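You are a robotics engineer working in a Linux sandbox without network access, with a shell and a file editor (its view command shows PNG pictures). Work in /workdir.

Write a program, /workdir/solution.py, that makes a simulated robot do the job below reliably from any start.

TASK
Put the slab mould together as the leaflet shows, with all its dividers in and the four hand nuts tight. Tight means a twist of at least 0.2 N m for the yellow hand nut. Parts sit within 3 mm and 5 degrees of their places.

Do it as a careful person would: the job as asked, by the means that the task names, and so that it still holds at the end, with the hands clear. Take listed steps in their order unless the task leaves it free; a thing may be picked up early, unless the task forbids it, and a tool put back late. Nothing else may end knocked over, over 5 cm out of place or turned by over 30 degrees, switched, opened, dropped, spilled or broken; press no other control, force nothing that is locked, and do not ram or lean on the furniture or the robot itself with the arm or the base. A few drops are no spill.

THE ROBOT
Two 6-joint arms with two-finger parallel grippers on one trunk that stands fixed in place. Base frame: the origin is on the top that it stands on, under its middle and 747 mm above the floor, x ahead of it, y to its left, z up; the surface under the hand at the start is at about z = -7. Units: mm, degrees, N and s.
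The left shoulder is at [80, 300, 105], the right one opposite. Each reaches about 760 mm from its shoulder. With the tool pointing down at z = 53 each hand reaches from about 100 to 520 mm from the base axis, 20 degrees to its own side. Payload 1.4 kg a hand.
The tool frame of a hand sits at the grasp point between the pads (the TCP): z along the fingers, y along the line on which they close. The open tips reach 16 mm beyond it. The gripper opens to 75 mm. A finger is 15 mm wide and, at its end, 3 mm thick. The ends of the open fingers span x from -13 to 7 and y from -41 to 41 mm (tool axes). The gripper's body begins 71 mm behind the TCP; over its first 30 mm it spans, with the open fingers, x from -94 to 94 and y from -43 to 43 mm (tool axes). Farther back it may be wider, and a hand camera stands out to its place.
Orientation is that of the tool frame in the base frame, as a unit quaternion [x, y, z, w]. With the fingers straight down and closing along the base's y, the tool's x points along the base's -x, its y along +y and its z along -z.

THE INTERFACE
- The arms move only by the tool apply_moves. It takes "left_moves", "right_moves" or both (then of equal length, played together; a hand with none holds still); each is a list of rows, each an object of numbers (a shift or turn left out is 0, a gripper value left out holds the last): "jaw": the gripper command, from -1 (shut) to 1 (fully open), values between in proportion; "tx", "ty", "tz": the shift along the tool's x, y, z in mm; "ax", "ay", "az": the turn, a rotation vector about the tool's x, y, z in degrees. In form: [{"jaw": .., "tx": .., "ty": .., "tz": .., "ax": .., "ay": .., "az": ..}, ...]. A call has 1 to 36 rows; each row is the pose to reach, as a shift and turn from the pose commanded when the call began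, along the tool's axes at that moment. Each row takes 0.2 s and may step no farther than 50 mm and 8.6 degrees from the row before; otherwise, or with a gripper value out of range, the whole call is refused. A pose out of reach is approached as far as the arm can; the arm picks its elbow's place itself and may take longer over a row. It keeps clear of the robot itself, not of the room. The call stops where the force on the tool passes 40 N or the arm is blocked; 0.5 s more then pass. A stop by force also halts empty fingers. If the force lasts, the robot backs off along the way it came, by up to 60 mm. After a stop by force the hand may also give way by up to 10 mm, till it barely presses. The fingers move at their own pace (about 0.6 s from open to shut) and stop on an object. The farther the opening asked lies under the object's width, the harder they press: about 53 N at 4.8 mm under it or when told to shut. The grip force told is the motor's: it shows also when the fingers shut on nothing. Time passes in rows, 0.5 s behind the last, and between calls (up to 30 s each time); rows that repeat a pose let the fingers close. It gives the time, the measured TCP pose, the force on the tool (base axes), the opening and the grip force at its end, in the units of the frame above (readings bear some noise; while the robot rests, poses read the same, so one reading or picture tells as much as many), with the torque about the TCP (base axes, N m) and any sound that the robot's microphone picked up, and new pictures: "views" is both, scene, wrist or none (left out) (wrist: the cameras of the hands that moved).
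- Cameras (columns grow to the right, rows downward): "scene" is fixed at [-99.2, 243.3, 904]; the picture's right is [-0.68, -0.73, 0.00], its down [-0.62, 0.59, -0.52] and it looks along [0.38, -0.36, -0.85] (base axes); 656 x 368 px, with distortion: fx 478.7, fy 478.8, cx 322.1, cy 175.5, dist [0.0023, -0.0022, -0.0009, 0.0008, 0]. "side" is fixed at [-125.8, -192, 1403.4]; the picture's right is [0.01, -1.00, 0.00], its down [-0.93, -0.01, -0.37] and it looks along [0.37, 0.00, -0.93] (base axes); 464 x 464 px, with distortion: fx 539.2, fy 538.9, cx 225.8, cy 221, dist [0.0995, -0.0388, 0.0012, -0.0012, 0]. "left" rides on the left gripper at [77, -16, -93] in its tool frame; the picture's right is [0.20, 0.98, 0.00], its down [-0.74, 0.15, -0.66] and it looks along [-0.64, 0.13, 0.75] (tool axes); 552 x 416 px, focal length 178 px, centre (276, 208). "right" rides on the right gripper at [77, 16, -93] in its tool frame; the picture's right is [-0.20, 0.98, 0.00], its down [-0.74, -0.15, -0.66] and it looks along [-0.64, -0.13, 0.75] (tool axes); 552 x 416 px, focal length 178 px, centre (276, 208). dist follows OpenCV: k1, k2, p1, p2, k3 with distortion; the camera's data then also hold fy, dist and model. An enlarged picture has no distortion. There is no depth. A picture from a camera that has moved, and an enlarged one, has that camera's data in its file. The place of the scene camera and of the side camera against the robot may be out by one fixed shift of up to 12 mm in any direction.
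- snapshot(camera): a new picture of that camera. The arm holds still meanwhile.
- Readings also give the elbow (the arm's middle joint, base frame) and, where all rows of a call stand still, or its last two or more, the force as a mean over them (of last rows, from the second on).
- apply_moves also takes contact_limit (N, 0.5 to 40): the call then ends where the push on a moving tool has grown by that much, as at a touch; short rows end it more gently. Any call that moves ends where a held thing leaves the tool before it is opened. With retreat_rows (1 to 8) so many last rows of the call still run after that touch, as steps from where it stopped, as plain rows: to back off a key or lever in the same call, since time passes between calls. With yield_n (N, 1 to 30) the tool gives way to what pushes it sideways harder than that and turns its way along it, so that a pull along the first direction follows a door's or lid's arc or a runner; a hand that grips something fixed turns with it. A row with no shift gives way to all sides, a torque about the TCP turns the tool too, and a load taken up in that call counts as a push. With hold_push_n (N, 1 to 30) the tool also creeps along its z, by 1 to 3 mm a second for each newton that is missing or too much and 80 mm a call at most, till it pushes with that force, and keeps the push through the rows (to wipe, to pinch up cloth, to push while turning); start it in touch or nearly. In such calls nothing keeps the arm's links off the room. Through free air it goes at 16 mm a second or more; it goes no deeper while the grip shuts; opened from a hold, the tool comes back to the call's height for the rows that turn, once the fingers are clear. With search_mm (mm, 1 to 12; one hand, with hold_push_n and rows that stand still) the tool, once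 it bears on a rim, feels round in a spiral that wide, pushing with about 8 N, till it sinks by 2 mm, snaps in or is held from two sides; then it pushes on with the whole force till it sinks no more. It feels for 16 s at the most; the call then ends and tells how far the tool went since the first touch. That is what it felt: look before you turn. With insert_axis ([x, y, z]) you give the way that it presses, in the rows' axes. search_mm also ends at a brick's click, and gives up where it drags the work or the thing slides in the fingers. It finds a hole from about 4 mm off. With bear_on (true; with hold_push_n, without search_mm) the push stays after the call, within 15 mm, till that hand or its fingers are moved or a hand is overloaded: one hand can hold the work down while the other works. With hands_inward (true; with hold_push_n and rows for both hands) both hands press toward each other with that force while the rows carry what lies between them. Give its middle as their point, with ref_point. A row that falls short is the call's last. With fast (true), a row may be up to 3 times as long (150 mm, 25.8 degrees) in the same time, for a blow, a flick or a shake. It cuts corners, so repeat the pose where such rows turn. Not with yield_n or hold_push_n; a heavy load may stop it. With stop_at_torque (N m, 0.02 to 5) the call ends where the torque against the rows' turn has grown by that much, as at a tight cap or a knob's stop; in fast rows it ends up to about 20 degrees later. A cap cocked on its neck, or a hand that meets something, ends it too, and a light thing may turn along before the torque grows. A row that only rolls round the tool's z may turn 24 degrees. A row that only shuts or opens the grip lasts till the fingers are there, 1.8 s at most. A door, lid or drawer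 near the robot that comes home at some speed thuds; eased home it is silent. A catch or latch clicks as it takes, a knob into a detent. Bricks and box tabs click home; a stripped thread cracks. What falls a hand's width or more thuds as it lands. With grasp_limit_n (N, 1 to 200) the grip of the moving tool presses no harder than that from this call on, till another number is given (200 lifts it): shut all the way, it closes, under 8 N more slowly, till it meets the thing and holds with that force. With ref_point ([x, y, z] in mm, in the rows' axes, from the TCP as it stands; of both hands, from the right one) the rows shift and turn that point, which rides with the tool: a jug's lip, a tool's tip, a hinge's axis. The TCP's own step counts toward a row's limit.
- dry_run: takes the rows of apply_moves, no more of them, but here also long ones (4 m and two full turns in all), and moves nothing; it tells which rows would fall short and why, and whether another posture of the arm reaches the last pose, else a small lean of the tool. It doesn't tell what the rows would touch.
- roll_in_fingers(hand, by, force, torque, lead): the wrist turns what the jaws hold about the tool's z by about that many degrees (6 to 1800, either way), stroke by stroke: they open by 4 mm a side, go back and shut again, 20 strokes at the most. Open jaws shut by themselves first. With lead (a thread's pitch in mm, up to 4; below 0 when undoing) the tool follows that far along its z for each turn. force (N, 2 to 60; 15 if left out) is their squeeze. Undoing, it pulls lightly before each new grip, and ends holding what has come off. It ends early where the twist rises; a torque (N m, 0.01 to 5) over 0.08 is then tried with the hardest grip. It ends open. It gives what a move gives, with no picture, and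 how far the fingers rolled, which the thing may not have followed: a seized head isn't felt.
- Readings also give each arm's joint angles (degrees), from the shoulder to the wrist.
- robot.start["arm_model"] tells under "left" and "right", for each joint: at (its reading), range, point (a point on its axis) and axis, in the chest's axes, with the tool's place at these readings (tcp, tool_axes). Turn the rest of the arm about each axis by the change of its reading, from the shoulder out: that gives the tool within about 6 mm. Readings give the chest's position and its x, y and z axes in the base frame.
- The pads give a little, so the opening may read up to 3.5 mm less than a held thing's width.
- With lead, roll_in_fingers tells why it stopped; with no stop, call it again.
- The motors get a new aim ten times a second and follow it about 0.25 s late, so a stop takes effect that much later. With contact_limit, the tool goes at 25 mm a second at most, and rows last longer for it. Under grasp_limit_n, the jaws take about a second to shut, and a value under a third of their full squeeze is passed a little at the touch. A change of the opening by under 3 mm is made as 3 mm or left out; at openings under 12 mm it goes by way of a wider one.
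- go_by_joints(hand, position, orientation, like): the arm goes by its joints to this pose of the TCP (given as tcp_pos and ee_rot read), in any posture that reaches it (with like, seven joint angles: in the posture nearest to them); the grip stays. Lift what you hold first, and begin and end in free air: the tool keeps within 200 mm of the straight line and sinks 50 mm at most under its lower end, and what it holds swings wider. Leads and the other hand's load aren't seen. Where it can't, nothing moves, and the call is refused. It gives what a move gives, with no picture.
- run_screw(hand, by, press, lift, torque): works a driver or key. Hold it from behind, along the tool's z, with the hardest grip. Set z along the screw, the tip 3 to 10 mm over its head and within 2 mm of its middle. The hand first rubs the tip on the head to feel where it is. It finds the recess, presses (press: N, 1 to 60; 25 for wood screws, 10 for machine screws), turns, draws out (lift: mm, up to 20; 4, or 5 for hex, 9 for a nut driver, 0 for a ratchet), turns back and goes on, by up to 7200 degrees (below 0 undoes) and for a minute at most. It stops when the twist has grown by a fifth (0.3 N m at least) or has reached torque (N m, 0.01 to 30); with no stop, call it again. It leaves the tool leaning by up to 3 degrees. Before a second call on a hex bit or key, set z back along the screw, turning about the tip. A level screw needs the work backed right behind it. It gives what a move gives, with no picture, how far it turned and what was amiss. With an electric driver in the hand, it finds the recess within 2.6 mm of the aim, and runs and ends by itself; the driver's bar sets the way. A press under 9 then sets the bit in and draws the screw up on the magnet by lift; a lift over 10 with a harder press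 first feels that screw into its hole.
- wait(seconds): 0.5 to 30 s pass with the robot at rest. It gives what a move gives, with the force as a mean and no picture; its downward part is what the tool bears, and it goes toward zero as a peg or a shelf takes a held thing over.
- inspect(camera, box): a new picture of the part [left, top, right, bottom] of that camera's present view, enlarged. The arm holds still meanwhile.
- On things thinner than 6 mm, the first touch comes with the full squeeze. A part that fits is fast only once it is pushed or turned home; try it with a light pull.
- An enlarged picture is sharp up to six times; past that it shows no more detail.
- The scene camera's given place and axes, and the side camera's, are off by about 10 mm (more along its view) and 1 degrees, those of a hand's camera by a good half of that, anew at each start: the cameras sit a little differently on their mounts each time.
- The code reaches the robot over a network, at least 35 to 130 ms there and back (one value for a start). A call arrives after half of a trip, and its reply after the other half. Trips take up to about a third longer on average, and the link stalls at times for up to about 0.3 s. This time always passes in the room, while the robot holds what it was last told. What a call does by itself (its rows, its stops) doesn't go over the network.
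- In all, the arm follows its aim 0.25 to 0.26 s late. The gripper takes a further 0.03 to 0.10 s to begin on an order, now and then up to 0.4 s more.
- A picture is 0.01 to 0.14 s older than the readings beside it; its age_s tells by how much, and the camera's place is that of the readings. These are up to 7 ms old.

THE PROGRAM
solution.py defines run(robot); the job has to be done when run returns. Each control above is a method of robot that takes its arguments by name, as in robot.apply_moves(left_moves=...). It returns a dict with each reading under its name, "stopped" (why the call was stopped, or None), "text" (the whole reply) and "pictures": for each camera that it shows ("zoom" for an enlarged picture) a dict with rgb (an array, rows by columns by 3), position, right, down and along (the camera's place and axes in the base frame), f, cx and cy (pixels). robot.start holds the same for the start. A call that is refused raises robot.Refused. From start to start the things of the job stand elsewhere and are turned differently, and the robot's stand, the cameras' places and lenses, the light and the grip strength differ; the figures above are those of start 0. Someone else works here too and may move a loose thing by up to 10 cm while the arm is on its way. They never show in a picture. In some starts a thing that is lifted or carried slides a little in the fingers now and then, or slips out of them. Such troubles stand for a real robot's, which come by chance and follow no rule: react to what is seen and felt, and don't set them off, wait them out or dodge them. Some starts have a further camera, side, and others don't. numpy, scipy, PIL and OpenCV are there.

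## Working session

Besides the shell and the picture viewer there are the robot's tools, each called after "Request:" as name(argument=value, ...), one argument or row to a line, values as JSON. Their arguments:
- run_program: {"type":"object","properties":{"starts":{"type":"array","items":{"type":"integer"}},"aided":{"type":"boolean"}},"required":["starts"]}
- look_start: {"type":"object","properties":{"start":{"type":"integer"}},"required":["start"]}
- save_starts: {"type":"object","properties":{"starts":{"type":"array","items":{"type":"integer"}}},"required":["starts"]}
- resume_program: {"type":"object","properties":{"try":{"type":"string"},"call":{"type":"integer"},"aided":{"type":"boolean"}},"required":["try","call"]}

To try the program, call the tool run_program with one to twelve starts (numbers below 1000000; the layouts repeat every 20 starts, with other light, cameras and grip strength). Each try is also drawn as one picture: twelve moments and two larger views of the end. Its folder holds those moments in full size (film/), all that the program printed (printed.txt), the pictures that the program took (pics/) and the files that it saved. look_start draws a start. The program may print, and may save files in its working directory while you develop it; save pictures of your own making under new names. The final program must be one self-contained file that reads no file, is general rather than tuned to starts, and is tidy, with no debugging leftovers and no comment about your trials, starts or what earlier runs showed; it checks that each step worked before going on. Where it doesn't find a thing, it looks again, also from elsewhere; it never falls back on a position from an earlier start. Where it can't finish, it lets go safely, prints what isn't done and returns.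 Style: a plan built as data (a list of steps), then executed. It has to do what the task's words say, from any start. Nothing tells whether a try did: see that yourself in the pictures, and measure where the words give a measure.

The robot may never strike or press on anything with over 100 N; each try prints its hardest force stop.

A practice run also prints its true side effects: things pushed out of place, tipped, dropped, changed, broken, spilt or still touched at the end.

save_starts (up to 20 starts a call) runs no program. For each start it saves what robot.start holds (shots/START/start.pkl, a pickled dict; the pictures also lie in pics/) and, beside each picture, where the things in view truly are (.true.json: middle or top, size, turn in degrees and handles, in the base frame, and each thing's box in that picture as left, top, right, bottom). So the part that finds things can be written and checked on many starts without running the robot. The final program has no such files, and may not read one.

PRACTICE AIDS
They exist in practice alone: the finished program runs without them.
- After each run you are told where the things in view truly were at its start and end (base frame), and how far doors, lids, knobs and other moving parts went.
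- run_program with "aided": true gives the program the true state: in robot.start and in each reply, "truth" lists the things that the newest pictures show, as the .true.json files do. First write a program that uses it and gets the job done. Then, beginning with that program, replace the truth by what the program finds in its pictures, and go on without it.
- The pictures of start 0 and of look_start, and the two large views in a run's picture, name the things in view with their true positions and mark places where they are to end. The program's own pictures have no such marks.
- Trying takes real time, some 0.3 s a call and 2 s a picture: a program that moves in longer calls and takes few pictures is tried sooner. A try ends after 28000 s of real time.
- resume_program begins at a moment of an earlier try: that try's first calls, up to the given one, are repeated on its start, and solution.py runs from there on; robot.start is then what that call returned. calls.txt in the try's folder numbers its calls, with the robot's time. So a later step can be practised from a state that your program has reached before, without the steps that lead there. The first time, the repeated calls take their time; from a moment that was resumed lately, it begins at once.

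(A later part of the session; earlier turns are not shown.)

Request:
run_program(
  starts=[100,101,102,103,104,105,106,107,108,109,110,111],
)

```text
start 100: the program ran to its end; ended at 2268 s after 1965 calls; force stops 0; side effects: none; picture: runs/026_start100/film.png
truly, at the start (base frame, mm): long mould wall middle [295.0, -516.0, 29.0], turned -8.0 degrees; short mould wall middle [307.0, -432.0, 29.0], turned -8.0 degrees; long mould wall middle [301.0, -474.0, 29.0], turned -8.0 degrees; short mould wall middle [462.0, -169.0, 21.0], turned -88.0 degrees; long divider middle [352.0, 179.0, 24.0], turned -1.0 degrees; long divider middle [352.0, 147.0, 24.0], turned -1.0 degrees; short divider middle [352.0, 115.0, 24.0], turned -1.0 degrees; short divider middle [351.0, 83.0, 24.0], turned -1.0 degrees; short divider middle [351.0, 51.0, 24.0], turned -1.0 degrees; short divider middle [351.0, 19.0, 24.0], turned -1.0 degrees; clamp bar middle [344.0, -581.0, 3.0], turned -3.0 degrees; clamp bar middle [309.0, -671.0, 3.0], turned 168.0 degrees; yellow hand nut middle [656.0, 122.0, 3.0], turned 48.0 degrees; yellow hand nut middle [534.0, 135.0, 3.0], turned -132.0 degrees; yellow hand nut middle [102.0, 86.0, 3.0], turned 29.0 degrees; yellow hand nut middle [166.0, 179.0, 3.0], turned -8.0 degrees
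truly, at the end (base frame, mm): long mould wall middle [205.0, -177.0, 33.0], turned -91.0 degrees; short mould wall middle [291.0, -295.0, 33.0], turned -1.0 degrees; long mould wall middle [379.0, -180.0, 33.0], turned 89.0 degrees; short mould wall middle [294.0, -63.0, 33.0], turned 179.0 degrees; long divider middle [265.0, -178.0, 36.0], turned -91.0 degrees; long divider middle [319.0, -179.0, 36.0], turned -91.0 degrees; short divider middle [293.0, -113.0, 36.0], turned -1.0 degrees; short divider middle [293.0, -156.0, 36.0], turned -1.0 degrees; short divider middle [292.0, -201.0, 36.0], turned -1.0 degrees; short divider middle [291.0, -245.0, 36.0], turned -1.0 degrees; clamp bar middle [205.0, -178.0, 63.0], turned 89.0 degrees; clamp bar middle [378.0, -180.0, 63.0], turned -91.0 degrees; yellow hand nut middle [380.0, -41.0, 75.0], turned 48.0 degrees; yellow hand nut middle [207.0, -39.0, 75.0], turned -97.0 degrees; yellow hand nut middle [203.0, -317.0, 75.0], turned 78.0 degrees; yellow hand nut middle [376.0, -319.0, 75.0], turned -95.0 degrees
The slab mould is together and its four hand nuts are tight.
real s 4483 cpu 121 calls 1965

start 101: the program ran to its end; ended at 2078 s after 1875 calls; force stops 0; side effects: none; picture: runs/026_start101/film.png
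truly, at the start (base frame, mm): long mould wall middle [305.0, -269.0, 26.0], turned 0.0 degrees; short mould wall middle [467.0, 105.0, 18.0], turned 90.0 degrees; long mould wall middle [305.0, -227.0, 26.0], turned 0.0 degrees; short mould wall middle [306.0, -143.0, 26.0], turned 0.0 degrees; long divider middle [352.0, 454.0, 22.0], turned 13.0 degrees; long divider middle [360.0, 423.0, 22.0], turned 13.0 degrees; short divider middle [367.0, 392.0, 22.0], turned 13.0 degrees; short divider middle [374.0, 360.0, 22.0], turned 13.0 degrees; short divider middle [381.0, 329.0, 22.0], turned 13.0 degrees; short divider middle [388.0, 298.0, 22.0], turned 13.0 degrees; clamp bar middle [295.0, -342.0, 0.0], turned -4.0 degrees; clamp bar middle [379.0, -419.0, 0.0], turned -174.0 degrees; yellow hand nut middle [581.0, 492.0, 0.0], turned 19.0 degrees; yellow hand nut middle [554.0, 403.0, 0.0], turned -152.0 degrees; yellow hand nut middle [393.0, 604.0, 0.0], turned 134.0 degrees; yellow hand nut middle [354.0, 556.0, 0.0], turned -3.0 degrees
truly, at the end (base frame, mm): long mould wall middle [218.0, 73.0, 30.0], turned -90.0 degrees; short mould wall middle [305.0, 189.0, 30.0], turned -180.0 degrees; long mould wall middle [391.0, 73.0, 30.0], turned 90.0 degrees; short mould wall middle [306.0, -43.0, 30.0], turned 0.0 degrees; long divider middle [278.0, 73.0, 34.0], turned -90.0 degrees; long divider middle [332.0, 73.0, 34.0], turned -90.0 degrees; short divider middle [305.0, 50.0, 34.0], turned 0.0 degrees; short divider middle [306.0, 139.0, 34.0], turned 0.0 degrees; short divider middle [305.0, 95.0, 34.0], turned 0.0 degrees; short divider middle [306.0, 6.0, 34.0], turned 0.0 degrees; clamp bar middle [218.0, 73.0, 60.0], turned 90.0 degrees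; clamp bar middle [391.0, 73.0, 60.0], turned -90.0 degrees; yellow hand nut middle [391.0, -66.0, 72.0], turned -69.0 degrees; yellow hand nut middle [391.0, 212.0, 72.0], turned -114.0 degrees; yellow hand nut middle [218.0, -66.0, 72.0], turned 4.0 degrees; yellow hand nut middle [218.0, 212.0, 72.0], turned -9.0 degrees
The slab mould is together and its four hand nuts are tight.
real s 4278 cpu 109 calls 1875

start 102: the program ran to its end; ended at 1908 s after 1941 calls; force stops 0; side effects: none; picture: runs/026_start102/film.png
truly, at the start (base frame, mm): long mould wall middle [332.0, -410.0, 29.0], turned 2.0 degrees; short mould wall middle [329.0, -326.0, 29.0], turned 2.0 degrees; long mould wall middle [331.0, -368.0, 29.0], turned 2.0 degrees; short mould wall middle [327.0, -284.0, 29.0], turned 2.0 degrees; long divider middle [311.0, 335.0, 25.0], turned 36.0 degrees; long divider middle [330.0, 309.0, 25.0], turned 36.0 degrees; short divider middle [348.0, 283.0, 25.0], turned 36.0 degrees; short divider middle [367.0, 257.0, 25.0], turned 36.0 degrees; short divider middle [386.0, 231.0, 25.0], turned 36.0 degrees; short divider middle [404.0, 205.0, 25.0], turned 36.0 degrees; clamp bar middle [373.0, -621.0, 3.0], turned 175.0 degrees; clamp bar middle [385.0, -496.0, 3.0], turned -4.0 degrees; yellow hand nut middle [643.0, 308.0, 3.0], turned 31.0 degrees; yellow hand nut middle [571.0, 209.0, 3.0], turned -161.0 degrees; yellow hand nut middle [508.0, 339.0, 3.0], turned -26.0 degrees; yellow hand nut middle [159.0, 466.0, 3.0], turned 87.0 degrees
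truly, at the end (base frame, mm): long mould wall middle [244.0, -197.0, 33.0], turned -150.0 degrees; short mould wall middle [189.0, -331.0, 33.0], turned -60.0 degrees; long mould wall middle [332.0, -347.0, 33.0], turned 30.0 degrees; short mould wall middle [388.0, -213.0, 33.0], turned 120.0 degrees; long divider middle [275.0, -248.0, 37.0], turned -149.0 degrees; long divider middle [303.0, -295.0, 37.0], turned -149.0 degrees; short divider middle [232.0, -306.0, 37.0], turned 121.0 degrees; short divider middle [270.0, -283.0, 37.0], turned -60.0 degrees; short divider middle [345.0, -238.0, 37.0], turned -60.0 degrees; short divider middle [307.0, -260.0, 37.0], turned -59.0 degrees; clamp bar middle [444.0, -633.0, 3.0], turned 176.0 degrees; clamp bar middle [344.0, -447.0, 40.0], turned -13.0 degrees; yellow hand nut middle [643.0, 308.0, 3.0], turned 31.0 degrees; yellow hand nut middle [524.0, 428.0, 3.0], turned 28.0 degrees; yellow hand nut middle [159.0, 466.0, 3.0], turned 87.0 degrees; wall rack middle [270.0, -528.0, 8.0], turned -89.0 degrees
put in long wall 1: the right hand lost what it held
put in clamp bar 1: the clamp bar does not go into its seat
put in clamp bar 1: the right arm can't reach there
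put in clamp bar 1: the mould is not to be seen
put in clamp bar 1: the mould is not to be seen
put in clamp bar 1: the mould is not to be seen
Not done: put in clamp bar 1; put in clamp bar 2; put in hand nut 1; put in hand nut 2; put in hand nut 3; put in hand nut 4; tighten hand nut 1; tighten hand nut 4; tighten hand nut 2; tighten hand nut 3; check that hand nut 3 is still tight; check that hand nut 4 is still tight; check that hand nut 1 is still tight; check that hand nut 2 is still tight; take the hands away.
real s 2708 cpu 156 calls 1941

start 103: the program ran to its end; ended at 1683 s after 1682 calls; force stops 0; side effects: none; picture: runs/026_start103/film.png
truly, at the start (base frame, mm): long mould wall middle [338.0, -291.0, 25.0], turned 2.0 degrees; short mould wall middle [457.0, -342.0, 17.0], turned 173.0 degrees; long mould wall middle [336.0, -249.0, 25.0], turned 2.0 degrees; short mould wall middle [333.0, -165.0, 25.0], turned 2.0 degrees; long divider middle [311.0, 451.0, 21.0], turned 5.0 degrees; long divider middle [313.0, 420.0, 21.0], turned 5.0 degrees; short divider middle [316.0, 388.0, 21.0], turned 5.0 degrees; short divider middle [319.0, 356.0, 21.0], turned 5.0 degrees; short divider middle [322.0, 324.0, 21.0], turned 5.0 degrees; short divider middle [324.0, 292.0, 21.0], turned 5.0 degrees; clamp bar middle [390.0, -503.0, -1.0], turned 165.0 degrees; clamp bar middle [367.0, -401.0, -1.0], turned -1.0 degrees; yellow hand nut middle [401.0, 519.0, 0.0], turned -130.0 degrees; yellow hand nut middle [158.0, 514.0, 0.0], turned -147.0 degrees; yellow hand nut middle [611.0, 316.0, 0.0], turned 92.0 degrees; yellow hand nut middle [465.0, 517.0, 0.0], turned 111.0 degrees
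truly, at the end (base frame, mm): long mould wall middle [208.0, 45.0, 29.0], turned -90.0 degrees; short mould wall middle [294.0, 162.0, 29.0], turned -180.0 degrees; long mould wall middle [382.0, 46.0, 29.0], turned 90.0 degrees; short mould wall middle [295.0, -70.0, 29.0], turned 0.0 degrees; long divider middle [321.0, 46.0, 33.0], turned -90.0 degrees; long divider middle [267.0, 46.0, 33.0], turned -90.0 degrees; short divider middle [295.0, -21.0, 33.0], turned 0.0 degrees; short divider middle [294.0, 111.0, 33.0], turned 0.0 degrees; short divider middle [295.0, 67.0, 33.0], turned 0.0 degrees; short divider middle [294.0, 24.0, 33.0], turned 0.0 degrees; clamp bar middle [382.0, 46.0, 59.0], turned -90.0 degrees; clamp bar middle [208.0, 45.0, 59.0], turned 90.0 degrees; yellow hand nut middle [208.0, 184.0, 77.0], turned 53.0 degrees; yellow hand nut middle [381.0, 185.0, 77.0], turned 71.0 degrees; yellow hand nut middle [350.0, -98.0, 20.0], turned 171.0 degrees; yellow hand nut middle [209.0, -94.0, 77.0], turned -29.0 degrees
put in hand nut 4: the hand nut does not show in its seat
put in hand nut 4: no way was found to bring a hand nut to its seat
put in hand nut 4: no way was found to bring a hand nut to its seat
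put in hand nut 4: the hand nut is not where it was
put in hand nut 4: no loose hand nut is to be seen
Not done: put in hand nut 4; tighten hand nut 1; tighten hand nut 4; tighten hand nut 2; tighten hand nut 3; check that hand nut 3 is still tight; check that hand nut 4 is still tight; check that hand nut 1 is still tight; check that hand nut 2 is still tight; take the hands away.
real s 2225 cpu 138 calls 1682

start 104: the program ran to its end; ended at 2151 s after 1988 calls; force stops 0; side effects: none; picture: runs/026_start104/film.png
truly, at the start (base frame, mm): long mould wall middle [317.0, -490.0, 18.0], turned -180.0 degrees; short mould wall middle [232.0, -272.0, 26.0], turned 6.0 degrees; long mould wall middle [343.0, -139.0, 18.0], turned 93.0 degrees; short mould wall middle [228.0, -230.0, 26.0], turned 6.0 degrees; long divider middle [233.0, 340.0, 21.0], turned -1.0 degrees; long divider middle [233.0, 308.0, 21.0], turned -1.0 degrees; short divider middle [232.0, 276.0, 21.0], turned -1.0 degrees; short divider middle [232.0, 244.0, 21.0], turned -1.0 degrees; short divider middle [231.0, 212.0, 21.0], turned -1.0 degrees; short divider middle [231.0, 180.0, 21.0], turned -1.0 degrees; clamp bar middle [284.0, -434.0, 0.0], turned 2.0 degrees; clamp bar middle [258.0, -542.0, 0.0], turned 5.0 degrees; yellow hand nut middle [275.0, 421.0, 0.0], turned 164.0 degrees; yellow hand nut middle [161.0, 470.0, 0.0], turned 71.0 degrees; yellow hand nut middle [356.0, 199.0, 0.0], turned -81.0 degrees; yellow hand nut middle [333.0, 387.0, 0.0], turned -86.0 degrees
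truly, at the end (base frame, mm): long mould wall middle [103.0, -27.0, 30.0], turned -88.0 degrees; short mould wall middle [195.0, -139.0, 30.0], turned 2.0 degrees; long mould wall middle [277.0, -20.0, 30.0], turned 92.0 degrees; short mould wall middle [185.0, 92.0, 30.0], turned -178.0 degrees; long divider middle [217.0, -23.0, 33.0], turned -88.0 degrees; long divider middle [164.0, -25.0, 33.0], turned -88.0 degrees; short divider middle [188.0, 42.0, 33.0], turned 3.0 degrees; short divider middle [189.0, -2.0, 33.0], turned 2.0 degrees; short divider middle [191.0, -46.0, 33.0], turned 2.0 degrees; short divider middle [194.0, -90.0, 33.0], turned 2.0 degrees; clamp bar middle [277.0, -21.0, 59.0], turned 92.0 degrees; clamp bar middle [104.0, -27.0, 59.0], turned 92.0 degrees; yellow hand nut middle [98.0, 112.0, 72.0], turned 117.0 degrees; yellow hand nut middle [271.0, 119.0, 72.0], turned -26.0 degrees; yellow hand nut middle [282.0, -159.0, 72.0], turned -167.0 degrees; yellow hand nut middle [109.0, -166.0, 72.0], turned 82.0 degrees
put in hand nut 1: the hand nut is not where it was
The slab mould is together and its four hand nuts are tight.
real s 4526 cpu 126 calls 1988

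start 105: the program ran to its end; ended at 2643 s after 2262 calls; force stops 0; side effects: none; picture: runs/026_start105/film.png
truly, at the start (base frame, mm): long mould wall middle [214.0, -613.0, 26.0], turned 5.0 degrees; short mould wall middle [455.0, -349.0, 18.0], turned -76.0 degrees; long mould wall middle [210.0, -571.0, 26.0], turned 5.0 degrees; short mould wall middle [203.0, -488.0, 26.0], turned 5.0 degrees; long divider middle [414.0, 113.0, 21.0], turned -1.0 degrees; long divider middle [414.0, 81.0, 21.0], turned -1.0 degrees; short divider middle [414.0, 49.0, 21.0], turned -1.0 degrees; short divider middle [413.0, 17.0, 21.0], turned -1.0 degrees; short divider middle [413.0, -15.0, 21.0], turned -1.0 degrees; short divider middle [413.0, -47.0, 21.0], turned -1.0 degrees; clamp bar middle [317.0, -677.0, 0.0], turned -1.0 degrees; clamp bar middle [245.0, -746.0, 0.0], turned -173.0 degrees; yellow hand nut middle [183.0, 129.0, 0.0], turned 102.0 degrees; yellow hand nut middle [507.0, 187.0, 0.0], turned 15.0 degrees; yellow hand nut middle [462.0, -132.0, 0.0], turned 87.0 degrees; yellow hand nut middle [572.0, 167.0, 0.0], turned -85.0 degrees
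truly, at the end (base frame, mm): long mould wall middle [217.0, -280.0, 30.0], turned -92.0 degrees; short mould wall middle [307.0, -168.0, 30.0], turned 178.0 degrees; long mould wall middle [389.0, -286.0, 30.0], turned 88.0 degrees; short mould wall middle [299.0, -399.0, 30.0], turned -2.0 degrees; long divider middle [330.0, -284.0, 33.0], turned 88.0 degrees; long divider middle [276.0, -282.0, 33.0], turned 88.0 degrees; short divider middle [306.0, -217.0, 33.0], turned -2.0 degrees; short divider middle [304.0, -261.0, 33.0], turned -2.0 degrees; short divider middle [301.0, -349.0, 33.0], turned -2.0 degrees; short divider middle [302.0, -305.0, 33.0], turned -2.0 degrees; clamp bar middle [216.0, -280.0, 60.0], turned 88.0 degrees; clamp bar middle [389.0, -285.0, 60.0], turned -92.0 degrees; yellow hand nut middle [211.0, -419.0, 72.0], turned 96.0 degrees; yellow hand nut middle [221.0, -141.0, 72.0], turned -26.0 degrees; yellow hand nut middle [394.0, -147.0, 72.0], turned 67.0 degrees; yellow hand nut middle [384.0, -425.0, 72.0], turned -100.0 degrees
put in hand nut 2: no clear way for the right arm
put in hand nut 4: no way was found to bring a hand nut to its seat
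put in hand nut 4: no way was found to bring a hand nut to its seat
put in hand nut 4: no way was found to bring a hand nut to its seat
put in hand nut 4: no way was found to bring a hand nut to its seat
The slab mould is together and its four hand nuts are tight.
real s 4480 cpu 174 calls 2262

start 106: the program ran to its end; ended at 2252 s after 1954 calls; force stops 0; side effects: none; picture: runs/026_start106/film.png
truly, at the start (base frame, mm): long mould wall middle [367.0, -356.0, 30.0], turned -10.0 degrees; short mould wall middle [487.0, -41.0, 22.0], turned -88.0 degrees; long mould wall middle [374.0, -315.0, 30.0], turned -10.0 degrees; short mould wall middle [388.0, -232.0, 30.0], turned -10.0 degrees; long divider middle [428.0, 394.0, 26.0], turned -17.0 degrees; long divider middle [419.0, 364.0, 26.0], turned -17.0 degrees; short divider middle [409.0, 333.0, 26.0], turned -17.0 degrees; short divider middle [400.0, 302.0, 26.0], turned -17.0 degrees; short divider middle [391.0, 272.0, 26.0], turned -17.0 degrees; short divider middle [382.0, 241.0, 26.0], turned -17.0 degrees; clamp bar middle [359.0, -422.0, 4.0], turned -6.0 degrees; clamp bar middle [346.0, -556.0, 4.0], turned 17.0 degrees; yellow hand nut middle [229.0, 323.0, 5.0], turned -174.0 degrees; yellow hand nut middle [649.0, 290.0, 5.0], turned -77.0 degrees; yellow hand nut middle [513.0, 535.0, 5.0], turned -123.0 degrees; yellow hand nut middle [509.0, 149.0, 5.0], turned -175.0 degrees
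truly, at the end (base frame, mm): long mould wall middle [258.0, 1.0, 34.0], turned -96.0 degrees; short mould wall middle [357.0, 107.0, 34.0], turned 174.0 degrees; long mould wall middle [430.0, -17.0, 34.0], turned 84.0 degrees; short mould wall middle [331.0, -123.0, 34.0], turned -6.0 degrees; long divider middle [371.0, -11.0, 38.0], turned -96.0 degrees; long divider middle [317.0, -5.0, 38.0], turned -96.0 degrees; short divider middle [342.0, -30.0, 38.0], turned -6.0 degrees; short divider middle [347.0, 14.0, 38.0], turned -6.0 degrees; short divider middle [336.0, -74.0, 38.0], turned -6.0 degrees; short divider middle [351.0, 58.0, 38.0], turned -6.0 degrees; clamp bar middle [258.0, 0.0, 64.0], turned 84.0 degrees; clamp bar middle [430.0, -18.0, 64.0], turned 84.0 degrees; yellow hand nut middle [272.0, 139.0, 76.0], turned 106.0 degrees; yellow hand nut middle [416.0, -155.0, 76.0], turned -165.0 degrees; yellow hand nut middle [244.0, -137.0, 76.0], turned 164.0 degrees; yellow hand nut middle [444.0, 122.0, 76.0], turned -102.0 degrees
The slab mould is together and its four hand nuts are tight.
real s 4580 cpu 111 calls 1954

start 107: the program ran to its end; ended at 2047 s after 1888 calls; force stops 0; side effects: none; picture: runs/026_start107/film.png
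truly, at the start (base frame, mm): long mould wall middle [370.0, -309.0, 24.0], turned 6.0 degrees; short mould wall middle [361.0, -226.0, 24.0], turned 6.0 degrees; long mould wall middle [248.0, -521.0, 16.0], turned 151.0 degrees; short mould wall middle [356.0, -184.0, 24.0], turned 6.0 degrees; long divider middle [346.0, 396.0, 20.0], turned -4.0 degrees; long divider middle [344.0, 364.0, 20.0], turned -4.0 degrees; short divider middle [342.0, 333.0, 20.0], turned -4.0 degrees; short divider middle [340.0, 301.0, 20.0], turned -4.0 degrees; short divider middle [338.0, 269.0, 20.0], turned -4.0 degrees; short divider middle [336.0, 237.0, 20.0], turned -4.0 degrees; clamp bar middle [311.0, -374.0, -2.0], turned -3.0 degrees; clamp bar middle [322.0, -417.0, -2.0], turned -2.0 degrees; yellow hand nut middle [460.0, 282.0, -1.0], turned -54.0 degrees; yellow hand nut middle [187.0, 340.0, -1.0], turned 103.0 degrees; yellow hand nut middle [271.0, 471.0, -1.0], turned 139.0 degrees; yellow hand nut middle [378.0, 451.0, -1.0], turned -139.0 degrees
truly, at the end (base frame, mm): long mould wall middle [369.0, 29.0, 28.0], turned 88.0 degrees; short mould wall middle [279.0, -83.0, 28.0], turned -2.0 degrees; long mould wall middle [196.0, 35.0, 28.0], turned -92.0 degrees; short mould wall middle [286.0, 148.0, 28.0], turned 178.0 degrees; long divider middle [309.0, 31.0, 32.0], turned -92.0 degrees; long divider middle [255.0, 33.0, 32.0], turned -92.0 degrees; short divider middle [280.0, -34.0, 32.0], turned -2.0 degrees; short divider middle [283.0, 54.0, 32.0], turned -2.0 degrees; short divider middle [281.0, 10.0, 32.0], turned -2.0 degrees; short divider middle [285.0, 98.0, 32.0], turned -2.0 degrees; clamp bar middle [196.0, 35.0, 58.0], turned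 88.0 degrees; clamp bar middle [368.0, 29.0, 58.0], turned 88.0 degrees; yellow hand nut middle [364.0, -109.0, 71.0], turned -96.0 degrees; yellow hand nut middle [200.0, 174.0, 71.0], turned 32.0 degrees; yellow hand nut middle [373.0, 169.0, 71.0], turned 53.0 degrees; yellow hand nut middle [191.0, -104.0, 71.0], turned -176.0 degrees
The slab mould is together and its four hand nuts are tight.
real s 4450 cpu 103 calls 1888

start 108: the program ran to its end; ended at 2301 s after 1974 calls; force stops 0; side effects: none; picture: runs/026_start108/film.png
truly, at the start (base frame, mm): long mould wall middle [372.0, -448.0, 28.0], turned 3.0 degrees; short mould wall middle [367.0, -364.0, 28.0], turned 3.0 degrees; long mould wall middle [369.0, -406.0, 28.0], turned 3.0 degrees; short mould wall middle [472.0, -247.0, 20.0], turned -77.0 degrees; long divider middle [392.0, 258.0, 23.0], turned -4.0 degrees; long divider middle [390.0, 226.0, 23.0], turned -4.0 degrees; short divider middle [388.0, 194.0, 23.0], turned -4.0 degrees; short divider middle [386.0, 162.0, 23.0], turned -4.0 degrees; short divider middle [384.0, 130.0, 23.0], turned -4.0 degrees; short divider middle [382.0, 98.0, 23.0], turned -4.0 degrees; clamp bar middle [387.0, -514.0, 2.0], turned 3.0 degrees; clamp bar middle [284.0, -608.0, 2.0], turned 3.0 degrees; yellow hand nut middle [130.0, 181.0, 2.0], turned -6.0 degrees; yellow hand nut middle [409.0, 390.0, 2.0], turned 34.0 degrees; yellow hand nut middle [206.0, 300.0, 2.0], turned 105.0 degrees; yellow hand nut middle [211.0, 350.0, 2.0], turned -161.0 degrees
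truly, at the end (base frame, mm): long mould wall middle [234.0, -120.0, 32.0], turned -87.0 degrees; short mould wall middle [327.0, -231.0, 32.0], turned 3.0 degrees; long mould wall middle [407.0, -110.0, 32.0], turned 93.0 degrees; short mould wall middle [314.0, 0.0, 32.0], turned -177.0 degrees; long divider middle [293.0, -117.0, 35.0], turned -87.0 degrees; long divider middle [347.0, -114.0, 35.0], turned -87.0 degrees; short divider middle [317.0, -50.0, 35.0], turned 3.0 degrees; short divider middle [319.0, -94.0, 35.0], turned 3.0 degrees; short divider middle [321.0, -138.0, 35.0], turned 3.0 degrees; short divider middle [324.0, -181.0, 35.0], turned 3.0 degrees; clamp bar middle [406.0, -110.0, 61.0], turned -87.0 degrees; clamp bar middle [234.0, -120.0, 61.0], turned 93.0 degrees; yellow hand nut middle [242.0, -259.0, 74.0], turned 44.0 degrees; yellow hand nut middle [400.0, 28.0, 74.0], turned 15.0 degrees; yellow hand nut middle [415.0, -250.0, 74.0], turned -62.0 degrees; yellow hand nut middle [227.0, 19.0, 74.0], turned -77.0 degrees
put in clamp bar 1: the clamp bar is not where it was
The slab mould is together and its four hand nuts are tight.
real s 4690 cpu 258 calls 1974

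start 109: the program ran to its end; ended at 2191 s after 1946 calls; force stops 0; side effects: none; picture: runs/026_start109/film.png
truly, at the start (base frame, mm): long mould wall middle [360.0, -287.0, 29.0], turned 1.0 degrees; short mould wall middle [358.0, -203.0, 29.0], turned 1.0 degrees; long mould wall middle [359.0, -245.0, 29.0], turned 1.0 degrees; short mould wall middle [358.0, -161.0, 29.0], turned 1.0 degrees; long divider middle [386.0, 433.0, 25.0], turned 5.0 degrees; long divider middle [388.0, 401.0, 25.0], turned 5.0 degrees; short divider middle [391.0, 369.0, 25.0], turned 5.0 degrees; short divider middle [394.0, 337.0, 25.0], turned 5.0 degrees; short divider middle [396.0, 305.0, 25.0], turned 5.0 degrees; short divider middle [399.0, 273.0, 25.0], turned 5.0 degrees; clamp bar middle [505.0, -379.0, 3.0], turned -179.0 degrees; clamp bar middle [268.0, -484.0, 3.0], turned -169.0 degrees; yellow hand nut middle [504.0, 513.0, 4.0], turned 121.0 degrees; yellow hand nut middle [312.0, 561.0, 4.0], turned -155.0 degrees; yellow hand nut middle [541.0, 384.0, 4.0], turned -35.0 degrees; yellow hand nut middle [299.0, 503.0, 4.0], turned -57.0 degrees
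truly, at the end (base frame, mm): long mould wall middle [254.0, 53.0, 33.0], turned -89.0 degrees; short mould wall middle [343.0, -61.0, 33.0], turned 1.0 degrees; long mould wall middle [427.0, 56.0, 33.0], turned 91.0 degrees; short mould wall middle [338.0, 171.0, 33.0], turned -179.0 degrees; long divider middle [313.0, 54.0, 37.0], turned -89.0 degrees; long divider middle [367.0, 55.0, 37.0], turned -89.0 degrees; short divider middle [341.0, -11.0, 37.0], turned 1.0 degrees; short divider middle [339.0, 121.0, 37.0], turned 1.0 degrees; short divider middle [340.0, 76.0, 37.0], turned 1.0 degrees; short divider middle [341.0, 32.0, 37.0], turned 1.0 degrees; clamp bar middle [427.0, 56.0, 63.0], turned -89.0 degrees; clamp bar middle [254.0, 54.0, 63.0], turned -89.0 degrees; yellow hand nut middle [429.0, -83.0, 76.0], turned 25.0 degrees; yellow hand nut middle [252.0, 193.0, 76.0], turned 178.0 degrees; yellow hand nut middle [256.0, -85.0, 76.0], turned -92.0 degrees; yellow hand nut middle [425.0, 195.0, 76.0], turned 26.0 degrees
The slab mould is together and its four hand nuts are tight.
real s 4707 cpu 106 calls 1946

start 110: the program ran to its end; ended at 2300 s after 2026 calls; force stops 0; side effects: none; picture: runs/026_start110/film.png
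truly, at the start (base frame, mm): long mould wall middle [317.0, -405.0, 24.0], turned 3.0 degrees; short mould wall middle [313.0, -321.0, 24.0], turned 3.0 degrees; long mould wall middle [315.0, -363.0, 24.0], turned 3.0 degrees; short mould wall middle [311.0, -279.0, 24.0], turned 3.0 degrees; long divider middle [370.0, 336.0, 20.0], turned -2.0 degrees; long divider middle [369.0, 304.0, 20.0], turned -2.0 degrees; short divider middle [368.0, 272.0, 20.0], turned -2.0 degrees; short divider middle [367.0, 240.0, 20.0], turned -2.0 degrees; short divider middle [366.0, 208.0, 20.0], turned -2.0 degrees; short divider middle [365.0, 176.0, 20.0], turned -2.0 degrees; clamp bar middle [307.0, -547.0, -2.0], turned 178.0 degrees; clamp bar middle [433.0, -463.0, -2.0], turned 2.0 degrees; yellow hand nut middle [553.0, 490.0, -1.0], turned -107.0 degrees; yellow hand nut middle [292.0, 513.0, -1.0], turned -97.0 degrees; yellow hand nut middle [374.0, 474.0, -1.0], turned -52.0 degrees; yellow hand nut middle [311.0, 416.0, -1.0], turned 106.0 degrees
truly, at the end (base frame, mm): long mould wall middle [429.0, -38.0, 28.0], turned 90.0 degrees; short mould wall middle [341.0, 78.0, 28.0], turned -180.0 degrees; long mould wall middle [256.0, -39.0, 28.0], turned -90.0 degrees; short mould wall middle [342.0, -153.0, 28.0], turned 0.0 degrees; long divider middle [369.0, -38.0, 32.0], turned -90.0 degrees; long divider middle [315.0, -38.0, 32.0], turned -90.0 degrees; short divider middle [342.0, -16.0, 32.0], turned 0.0 degrees; short divider middle [342.0, 28.0, 32.0], turned 0.0 degrees; short divider middle [342.0, -60.0, 32.0], turned 1.0 degrees; short divider middle [342.0, -104.0, 32.0], turned 0.0 degrees; clamp bar middle [257.0, -39.0, 58.0], turned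 -90.0 degrees; clamp bar middle [430.0, -37.0, 58.0], turned 90.0 degrees; yellow hand nut middle [430.0, -177.0, 70.0], turned 114.0 degrees; yellow hand nut middle [255.0, 100.0, 70.0], turned -140.0 degrees; yellow hand nut middle [257.0, -178.0, 70.0], turned 174.0 degrees; yellow hand nut middle [428.0, 101.0, 70.0], turned 65.0 degrees
The slab mould is together and its four hand nuts are tight.
real s 4692 cpu 111 calls 2026

start 111: the program ran to its end; ended at 1730 s after 1798 calls; force stops 0; side effects: none; picture: runs/026_start111/film.png
truly, at the start (base frame, mm): long mould wall middle [317.0, -258.0, 23.0], turned -4.0 degrees; short mould wall middle [323.0, -175.0, 23.0], turned -4.0 degrees; long mould wall middle [320.0, -217.0, 23.0], turned -4.0 degrees; short mould wall middle [326.0, -133.0, 23.0], turned -4.0 degrees; long divider middle [353.0, 446.0, 19.0], turned 3.0 degrees; long divider middle [355.0, 414.0, 19.0], turned 3.0 degrees; short divider middle [357.0, 382.0, 19.0], turned 3.0 degrees; short divider middle [359.0, 350.0, 19.0], turned 3.0 degrees; short divider middle [360.0, 318.0, 19.0], turned 3.0 degrees; short divider middle [362.0, 286.0, 19.0], turned 3.0 degrees; clamp bar middle [346.0, -322.0, -3.0], turned 1.0 degrees; clamp bar middle [212.0, -434.0, -3.0], turned 174.0 degrees; yellow hand nut middle [408.0, 512.0, -3.0], turned -121.0 degrees; yellow hand nut middle [224.0, 308.0, -3.0], turned 23.0 degrees; yellow hand nut middle [546.0, 569.0, -3.0], turned 131.0 degrees; yellow hand nut middle [267.0, 527.0, -3.0], turned 170.0 degrees
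truly, at the end (base frame, mm): long mould wall middle [224.0, 75.0, 27.0], turned -89.0 degrees; short mould wall middle [312.0, -39.0, 27.0], turned 1.0 degrees; long mould wall middle [397.0, 78.0, 27.0], turned 91.0 degrees; short mould wall middle [309.0, 192.0, 27.0], turned -179.0 degrees; long divider middle [283.0, 76.0, 31.0], turned -89.0 degrees; long divider middle [337.0, 77.0, 31.0], turned -89.0 degrees; short divider middle [309.0, 143.0, 31.0], turned 1.0 degrees; short divider middle [310.0, 10.0, 31.0], turned 1.0 degrees; short divider middle [310.0, 99.0, 31.0], turned 1.0 degrees; short divider middle [310.0, 54.0, 31.0], turned 1.0 degrees; clamp bar middle [398.0, 78.0, 57.0], turned 91.0 degrees; clamp bar middle [224.0, 75.0, 57.0], turned -89.0 degrees; yellow hand nut middle [226.0, -64.0, 75.0], turned 34.0 degrees; yellow hand nut middle [394.0, 217.0, 75.0], turned -162.0 degrees; yellow hand nut middle [339.0, -62.0, 17.0], turned -147.0 degrees; yellow hand nut middle [222.0, 214.0, 75.0], turned 9.0 degrees
put in hand nut 4: the hand nut does not show in its seat
put in hand nut 4: no loose hand nut is to be seen
put in hand nut 4: no loose hand nut is to be seen
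put in hand nut 4: no loose hand nut is to be seen
put in hand nut 4: no way was found to bring a hand nut to its seat
Not done: put in hand nut 4; tighten hand nut 1; tighten hand nut 4; tighten hand nut 2; tighten hand nut 3; check that hand nut 3 is still tight; check that hand nut 4 is still tight; check that hand nut 1 is still tight; check that hand nut 2 is still tight; take the hands away.
real s 2458 cpu 129 calls 1798
```

```bash
cd /workdir && cp -r src src_026 && cat dev/ctx.sh; for s in 103 111; do echo == $s; bash dev/ctx.sh 026_start$s TROUBLE 32 14 | cut -c1-210; done
```

```text
# ctx.sh RUN PATTERN before after [nth]
f=/workdir/runs/$1/notes.txt; grep -v " mould" $f > /tmp/n.txt; n=$(grep -n "$2" /tmp/n.txt | sed -n "${5:-1}p" | cut -d: -f1); echo "== $1 $2"; sed -n "$((n-$3>0?n-$3:1)),$((n+$4))p" /tmp/n.txt | cut -c1-230 | sed 's/ sd \[[^]]*\]//; s/  */ /g'
== 103
== 026_start103 TROUBLE
1206 held 0.83 [ 0.69 0.29 0.61 0.03 -1.36 -0.06]
1206 lined up [ 1.2 0.48 12.53 1.2 0.48 12.53]
1207 at mouth [ 1.16 -0.06 -3.87 1.16 -0.06 -3.87] [-0.2 -1.2 2.5]
1208 ! turned 203 5.13 [0.94 0.62 4.44] -0.03
1221 sight sup 0.86 n 230 [-0.78 0.15 0.18 0.09 0.35 0.38]
1221 left [-0.78 0.15 0.18 -0.78 0.15 0.18]
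1221 === STATE put in hand nut 2 1190.0
1221 hop hand nut left [ -1.02 1.77 18.42 -3.67 -6.35 -59.92] 2 [ 222.04 -112.08 72. ]
1225 part sup 0.97 n 195 [-0.01 0.7 1.82 0.07 -0.2 0.26]
1230 gripped 24.1 [ 0.25 -0.44 1.04 -0.12 -0.07 -0. ]
1241 sight sup 0.92 n 148 [ 0.58 -0.46 0.58 -0.81 -0.55 -0.04]
1241 held 0.92 [ 0.83 -0.9 1.63 -0.93 -0.62 -0.04]
1252 sight sup 0.91 n 146 [ 0.24 0.1 -0.16 0.05 -0.03 -0.07]
1252 held 0.91 [ 0.83 -0.94 1.47 -0.91 -0.59 -0.07]
1252 lined up [ 0.08 -0.37 13.25 0.08 -0.37 13.25]
1253 at mouth [-0.17 -0.1 -2.65 -0.17 -0.1 -2.65] [ 1.5 -2. 3. ]
1254 ! turned 196 6.35 [ 1.72 -1.14 5.9 ] 0.09
1267 sight sup 0.94 n 322 [-0.52 0.42 -0.28 0.09 0.13 0.35]
1267 left [-0.52 0.42 -0.28 -0.52 0.42 -0.28]
1267 === STATE put in hand nut 3 1241.6
1267 hop hand nut left [ -2.83 4.89 19. -22.47 -38.93 -57.05] 3 [ 395. -109.82 72. ]
1272 part sup 0.94 n 194 [-0.35 -0.59 1.34 0.01 -0.33 -0.03]
1277 gripped 24.1 [-0.15 0.26 0.79 -0.15 -0.09 -0. ]
1288 sight sup 0.85 n 120 [-1.44 2.78 0.29 0.34 0.11 0. ]
1288 held 0.85 [-1.59 3.04 1.07 0.19 0.03 0. ]
1300 sight sup 0.62 n 89 [ 0.12 -0.4 -0.91 3.22 1.81 0.01]
1300 held 0.62 [-1.6 2.57 0.15 3.37 1.9 0.01]
1300 lined up [ 0.89 -0.9 12.31 0.89 -0.9 12.31]
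1301 at mouth [-0.24 -0.27 -1.74 -0.24 -0.27 -1.74] [-0.7 0.1 0.8]
1302 ! turned 119 7.26 [-0.31 -1.81 7.42] 0.09
1315 sight sup 0.20 n 48 [-1.23 -0.08 -2.29 -0.32 -0.16 2.73]
1315 left [-1.23 -0.08 -2.29 -1.23 -0.08 -2.29]
1315 ! TROUBLE 1295.3 the hand nut does not show in its seat
1407 ! in seat hand nut 3 0.14 66 [-0.47 -0.53 0.85 5.52 -0.35 -0.96]
1407 ! TROUBLE 1386.2 no way was found to bring a hand nut to its seat
1498 ! in seat hand nut 3 0.16 71 [-0.04 -0.47 -2.17 2.84 2.31 -3.47]
1498 ! TROUBLE 1481.8 no way was found to bring a hand nut to its seat
1584 ! in seat hand nut 3 0.19 66 [ -0.01 -0.23 -10.12 0.49 -4.77 5.49]
1584 hop hand nut left [ -0.6 1.04 17.5 -0. -0. -60. ] None [140. -80. 0.]
1588 part sup 0.00 n 0 [-0. -0. 0. 0. 0. 0.]
1588 part sup 0.00 n 0 [-0. -0. 0. 0. 0. 0.]
1588 ! TROUBLE 1587.8 the hand nut is not where it was
1680 ! in seat hand nut 3 0.15 70 [ 0.56 -0.35 0.02 1.21 0.22 30.55]
1680 ! TROUBLE 1677.2 no loose hand nut is to be seen
== 111
== 026_start111 TROUBLE
1331 part sup 0.99 n 202 [ 0.18 1.13 1.47 0.14 -0.3 0.33]
1335 gripped 24.3 [-0.66 -0. -0.11 0. -0.06 -0. ]
1346 sight sup 0.89 n 183 [ 1.36 0.5 -0.83 0.05 -1.52 -0.04]
1346 held 0.89 [ 0.7 0.5 -0.94 0.05 -1.58 -0.04]
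1358 sight sup 0.90 n 189 [ 1.3 0.23 -0.29 0.08 -0.17 -0.01]
1358 held 0.9 [ 2.01 0.23 -1.19 0.08 -1.75 -0.01]
1358 lined up [-0.19 -1.01 12.9 -0.19 -1.01 12.9 ]
1359 at mouth [-0.03 -0.19 -0.28 -0.03 -0.19 -0.28] [ 1.5 -1. 3.3]
1370 sight sup 0.95 n 198 [-1.36 0.41 0.31 0.06 0.13 -0.01]
1370 held 0.95 [ 0.64 0.41 -0.92 0.06 -1.62 -0. ]
1370 lined up [-1.17 1.37 11.95 -1.17 1.37 11.95]
1371 at mouth [ 0.63 0.48 -3. 0.63 0.48 -3. ] [-0.2 -0.8 1.9]
1372 ! turned 210 6.0 [2.8 1.78 5.28] 0.06
1384 sight sup 0.89 n 274 [-0.09 -0.08 -0.36 -0.02 -0.74 1.52]
1384 left [-0.09 -0.08 -0.36 -0.09 -0.08 -0.36]
1384 === STATE put in hand nut 3 1305.4
1384 hop hand nut left [ -4.54 0. 19.61 0. -30. 0. ] 3 [400.47 -72.25 72. ]
1389 part sup 0.97 n 199 [-0.48 1.14 1.32 0.15 -0.45 0.25]
1394 gripped 24.3 [ 1.36 0. -0.54 -0. 0.04 -0. ]
1405 sight sup 0.79 n 112 [-0.65 0.27 0.5 0.02 0.05 -0. ]
1405 held 0.79 [ 0.71 0.27 -0.05 0.02 0.09 -0. ]
1416 sight sup 0.78 n 112 [ 0.03 0.24 0.03 0.01 -0.04 -0.01]
1416 held 0.78 [ 0.74 0.24 -0.01 0.01 0.05 -0.01]
1416 lined up [ 1.02 1.16 13.02 1.02 1.16 13.02]
1417 at mouth [-1.01 -1.52 -1.25 -1.01 -1.52 -1.25] [ 2.9 -2.8 1.1]
1428 sight sup 0.76 n 110 [-0.04 0.22 0.08 0. -0.08 -0. ]
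1428 held 0.76 [ 0.7 0.22 0.07 0. -0.03 -0. ]
1428 lined up [ 0.62 -0.33 14.47 0.62 -0.33 14.47]
1429 at mouth [ 2.11 0.08 -1.7 2.11 0.08 -1.7 ] [ 1. -2.7 4.5]
1430 ! turned 126 7.3 [ 0.73 -0.71 7.61] 0.06
1442 sight sup 0.17 n 36 [-0.31 -1.03 -0.84 2.37 -1.57 -3.56]
1442 left [-0.31 -1.03 -0.84 -0.31 -1.03 -0.84]
1442 ! TROUBLE 1369.2 the hand nut does not show in its seat
1534 ! in seat hand nut 3 0.15 83 [ 0.88 -0.58 -4.26 4.68 3.6 10.9 ]
1534 ! TROUBLE 1460.2 no loose hand nut is to be seen
1621 ! in seat hand nut 3 0.18 61 [-0.34 0.35 -0.82 -1.31 -1.31 12.32]
1621 ! TROUBLE 1547.0 no loose hand nut is to be seen
1708 ! in seat hand nut 3 0.16 66 [0.15 0.28 1.72 1.13 0.59 2.54]
1708 ! TROUBLE 1632.2 no loose hand nut is to be seen
1796 ! in seat hand nut 3 0.13 43 [ 1.2 -0.26 1.59 2.07 4.75 20.78]
1796 ! TROUBLE 1716.7 no way was found to bring a hand nut to its seat
```

```bash
cd /workdir && cat dev/u.py dev/sh.py
```

```text
import sys,glob,pickle,json,time
for _f in sorted(glob.glob('/workdir/src/[a-y]_*.py')): exec(compile(open(_f).read(),_f,'exec'))
np.set_printoptions(suppress=True,linewidth=170,precision=2)
def load(path):
    d=json.load(open(path+'.json'));d['rgb']=cv2.imread(path+'.png')[:,:,::-1].copy();return View(d)
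def mont(ims,c,out='/workdir/tmp/a.png'):
    h=max(i.shape[0] for i in ims);w=max(i.shape[1] for i in ims);o=[]
    for i in ims:
        a=np.zeros((h,w,3),np.uint8);a[:i.shape[0],:i.shape[1]]=i;o.append(a)
    while len(o)%c:o.append(o[0]*0)
    cv2.imwrite(out,np.vstack([np.hstack(o[i:i+c]) for i in range(0,len(o),c)]))
def img(v,k=1,gamma=1): return np.clip(cv2.resize((v.rgb[:,:,::-1]/255)**gamma*255,None,fx=k,fy=k,interpolation=cv2.INTER_CUBIC),0,255).astype(np.uint8)
def dots(im,px,col=(0,255,0),k=1,r=10):
    for p in px:
        if np.abs(p).max()<5000:cv2.circle(im,tuple(np.round(((p+.5)*k-.5)*16).astype(int).tolist()),r,col,-1,cv2.LINE_AA,4)
    return im
def draw(v,bodies,X,im=None,k=1,txt=None):
    if im is None: im=img(v,k)
    e=Edges(v,bodies,X)
    if len(e.points):
        pl,st=e.candidates(3,2);ok=np.abs(pl).min(1)<.8
        dots(im,e.pixels[ok],(0,255,0),k);dots(im,e.pixels[~ok],(0,0,255),k)
    if txt:cv2.putText(im,txt,(3,14),0,.5,(0,255,255),1)
    return im
def rect(v,X,z,x0,x1,y0,y1,k,axes=(0,1,2)):
    A,B=np.meshgrid(np.arange(x0,x1,1/k),np.arange(y1,y0,-1/k));P=np.zeros(A.shape+(3,));P[...,axes[0]]=A;P[...,axes[1]]=B;P[...,axes[2]]=z
    px=v.project(apply(X,P));return (v.colours(px)[:,:,::-1]*v.shows(px,0)[...,None]).astype(np.uint8).copy()
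def bundle(groups,make,g,free,rounds=3,pri=None):
    """groups: list of [views,X]; make(g)->Shape with the same cut topology."""
    g=np.array(g,float)
    for it in range(rounds):
        sh=make(g);B=[Body(sh,np.eye(4))];H=np.eye(len(free))*1e-2;b=np.zeros(len(free));dc=[];sup=[]
        for j in free:
            e=g.copy();e[j]+=.01;dc.append([(c2-c)/.01 for c,c2 in zip(cuts(sh),cuts(make(e)))])
        for G in groups:
            f=fit_pose(G[0],B,G[1],spread(2,2,2,1,1,1),search=False);G[1]=f.pose;sup.append(f.support);A=[];r=[];w=[]
            for v in G[0]:
                e=Edges(v,B,G[1])
                if not len(e.points):continue
                m,J=e.offsets(G[1]);gap,wt=nearest_steps(*e.candidates(4,3),m,1.5 if it<rounds-2 else .8)
                Jg=np.stack([(J[:,:3]*np.stack([np.interp(e.points[:,a],cuts(sh)[a],d[a]) for a in range(3)],1)).sum(1) for d in dc],1)
                A.append(np.c_[J,Jg]);r.append(gap);w.append(wt)
            if not A:continue
            A,r,w=map(np.concatenate,(A,r,w));M=A.T@(A*w[:,None]);y=A.T@(w*r);K=M[6:,:6]@inv(M[:6,:6]+np.eye(6)*1e-2)
            H+=M[6:,6:]-K@M[:6,6:];b+=y[6:]-K@y[:6]
        g[free]+=np.linalg.solve(H,b);print(g,round(np.mean(sup),3))
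    print('sd',np.sqrt(np.diag(inv(H))));return g
def cuts(sh): return [np.unique(sh.boxes[:,a].round(6)) for a in range(3)]
def pv(l): return View(list(l['pics'].values())[0])
def grid(im,x0,y1,k,st=5):
    for a in range(-1000,1000,st):
        X=int(round((a-x0)*k));Y=int(round((y1-a)*k))
        if 0<=X<im.shape[1]:im[::5,X]=(255,0,0);cv2.putText(im,str(a),(X,10),0,.35,(0,255,0))
        if 0<=Y<im.shape[0]:im[Y,::5]=(255,0,0);cv2.putText(im,str(a),(0,Y),0,.35,(0,255,0))
    return im
class Replay:
    """Plays a recorded run back, call by call."""
    class Refused(Exception):pass
    def __init__(s,run):
        s.dir=glob.glob(f'/workdir/runs/{run}*')[0];s.start,s.log=pickle.load(open(s.dir+'/log.pkl','rb'));s.i=0
        fs=sorted(glob.glob(s.dir+'/pics/*.png'),key=lambda f:int(f.split('/')[-1].split('_')[0]))
        idx=[i for i,l in enumerate(s.log) if l[2].get('pictures')];s.files=dict(zip(idx,fs[-len(idx):]))
    def get(s,i):
        r=dict(s.log[i][2])
        if i in s.files:r['pictures']={c:dict(p,rgb=cv2.imread(s.files[i])[:,:,::-1].copy()) for c,p in r['pictures'].items()}
        return r
    def __getattr__(s,name):
        def f(**k):
            assert s.log[s.i][0]==name,(s.i,s.log[s.i][0],name);s.i+=1;return s.get(s.i-1)
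        return f
def offline_arm(name,d):
    a=Arm.__new__(Arm);a.name=name;a.side=SIDES[name];a.given_mount=d['mount'];a.errors=d['errors'];a.errors_cov=d['cov'];a.sightings=[(s,shift(z=3)@c,w) for s,c,w in d['sightings']];a.tips=list(d['tips']);a.jaw=75.;a.calibrate();return a
def survey(run):
    R=Replay(run);S=pickle.load(open(R.dir+'/survey.pkl','rb'));arms={n:offline_arm(n,S[n]) for n in SIDES};V=[]
    for n,a in arms.items():
        for i,st,op in S[n]['V']:
            v=View(list(R.get(i)['pictures'].values())[0]);v.state,v.opening,v.arm=st,op,a;a.place_view(v);V.append(v)
    for a in arms.values():
        a.cast=colour_cast([v for v in V[::2] if v.arm is a],S['plate'])
        for v in V:
            if v.arm is a:v.rgb/=a.cast
    return R,S,arms,V
import gzip
def state(run,n):
    d=pickle.load(gzip.open(f'/workdir/runs/{run}/state_{n}.gz'));b=Bench.__new__(Bench);b.arms=[]
    for x in d['arms']:a=Arm.__new__(Arm);a.__dict__.update(x);b.arms.append(a)
    for a in b.arms:a.calibrate()
    b.plate=d['plate'];b.seated={k:Body(KINDS[k[0]].shape,v) for k,v in d['seated'].items()};b.loose=[Part(KINDS[n],p) for n,p in d['loose']]
    b.rack_slots=d['rack_slots'];b.ground=d['ground'].astype(np.float32);b.bare=d['bare'];b.camera_shifts=d.get('camera_shifts',{});b.hold=None;b.tried=[];return b
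def views_of(R,b,i0,i1):
    class L:readings=dict(R.start)
    V=[]
    for a in b.arms:a.link=L
    for i in range(i1):
        if i>=i0 and R.log[i][0] in('snapshot','inspect') and R.log[i][1]['camera'] in SIDES:
            a=b.arms[R.log[i][1]['camera']=='right'];v=View(list(R.get(i)['pictures'].values())[0]);v.state,v.opening,v.call=a.state(),a.opening(),i;v.rgb/=a.cast;a.place_view(v);V.append(v)
        elif R.log[i][0] not in('snapshot','inspect'):L.readings.update(R.log[i][2])
    return V
def states(run):return sorted(int(x.split('_')[-1][:-3]) for x in glob.glob(f'/workdir/runs/{run}/state_*.gz'))
def state_at(run,n):return state(run,max(x for x in states(run) if x<=n))
def note(*a):print('   ',*[np.round(x,2) if isinstance(x,(float,np.ndarray)) else (f'sup {x.support:.2f} n {x.count}' if isinstance(x,Fit) else '' if isinstance(x,list) else x) for x in a])
def calls(run,i0,i1):
    R=Replay(run)
    for i in range(i0,min(i1,len(R.log))):
        n,k,r=R.log[i]
        if n in('snapshot','inspect'):continue
        for s in SIDES:
            if s+'_moves' in k:print(i+1,s[0],len(k[s+'_moves']),r.get('time'),r.get(s+'_tcp_pos'),r.get(s+'_joint angles'),r.get(s+'_grip_width'),r.get(s+'_wrist_force'),r.get('stopped') or r.get('refused') or '')
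def topim(b,V,z=13):
    top=top_view(V,z);im=np.clip(top[...,::-1]*90,0,255).astype(np.uint8).copy()
    im[(cv2.morphologyEx((b.ground>0).astype(np.uint8),cv2.MORPH_GRADIENT,np.ones((2,2)))>0)]=(255,0,0)
    for p in b.loose:
        c=apply(p.pose,corners(p.shape,3));cv2.polylines(im,[cv2.convexHull(((c[:,1::-1]-TABLE.low[::-1])/2).astype(np.int32))],True,(0,255,0))
    return im[::-1,::-1].copy()
def survey_at(run,n=None):
    n=n or states(run)[0];b=state_at(run,n);return b,views_of(Replay(run),b,n-100,n)[-40:]
def aims_of(run):
    R=Replay(run);rd=lambda r,s:pose(Rotation.from_quat(r[s+'_ee_rot']).as_matrix(),r[s+'_tcp_pos']);A={s:rd(R.start,s) for s in SIDES}
    for i,(n,k,r) in enumerate(R.log):
        for s in SIDES:
            if s+'_moves' in k and 'refused' not in r:
                W=np.array([A[s]@twist([row[a] for a in ('tx','ty','tz','ax','ay','az')]) for row in k[s+'_moves']])
                A[s]=rd(r,s) if r['stopped'] or 'out of reach' in r['text'] else W[-1]
                yield i+1,s,backward(SIDES[s],W),np.delete(r[s+'_joint angles'],2),r
exec(open('/workdir/dev/u.py').read())
# sh.py RUN name:call[:viewidx,..] ...
R=Replay(sys.argv[1]);F=pickle.load(open(R.dir+'/fits.pkl','rb'));ims=[]
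def body(s,p):return Body(globals()[s] if isinstance(s,str) else Shape(None,s),p)
def fit_at(name,n):
    f=[f for f in F if f[0]==n and f[1].startswith(name)][-1];V=[]
    for call,P,sc in f[3]:
        v=View(list(R.get(call)['pictures'].values())[0]);v.pose=P;v.screens=[body(*s) for s in sc];V.append(v)
    return V,[body(*b) for b in f[4]],f[2]
if len(sys.argv)>2:
  for a in sys.argv[2:]:
    name,n,*sel=a.split(':');V,B,X=fit_at(name,int(n))
    ims+=[draw(v,B,X,txt=a) for j,v in enumerate(V) if not sel or str(j) in sel[0]]
  mont(ims,3 if len(ims)>4 or len(ims)==3 else 2)
```

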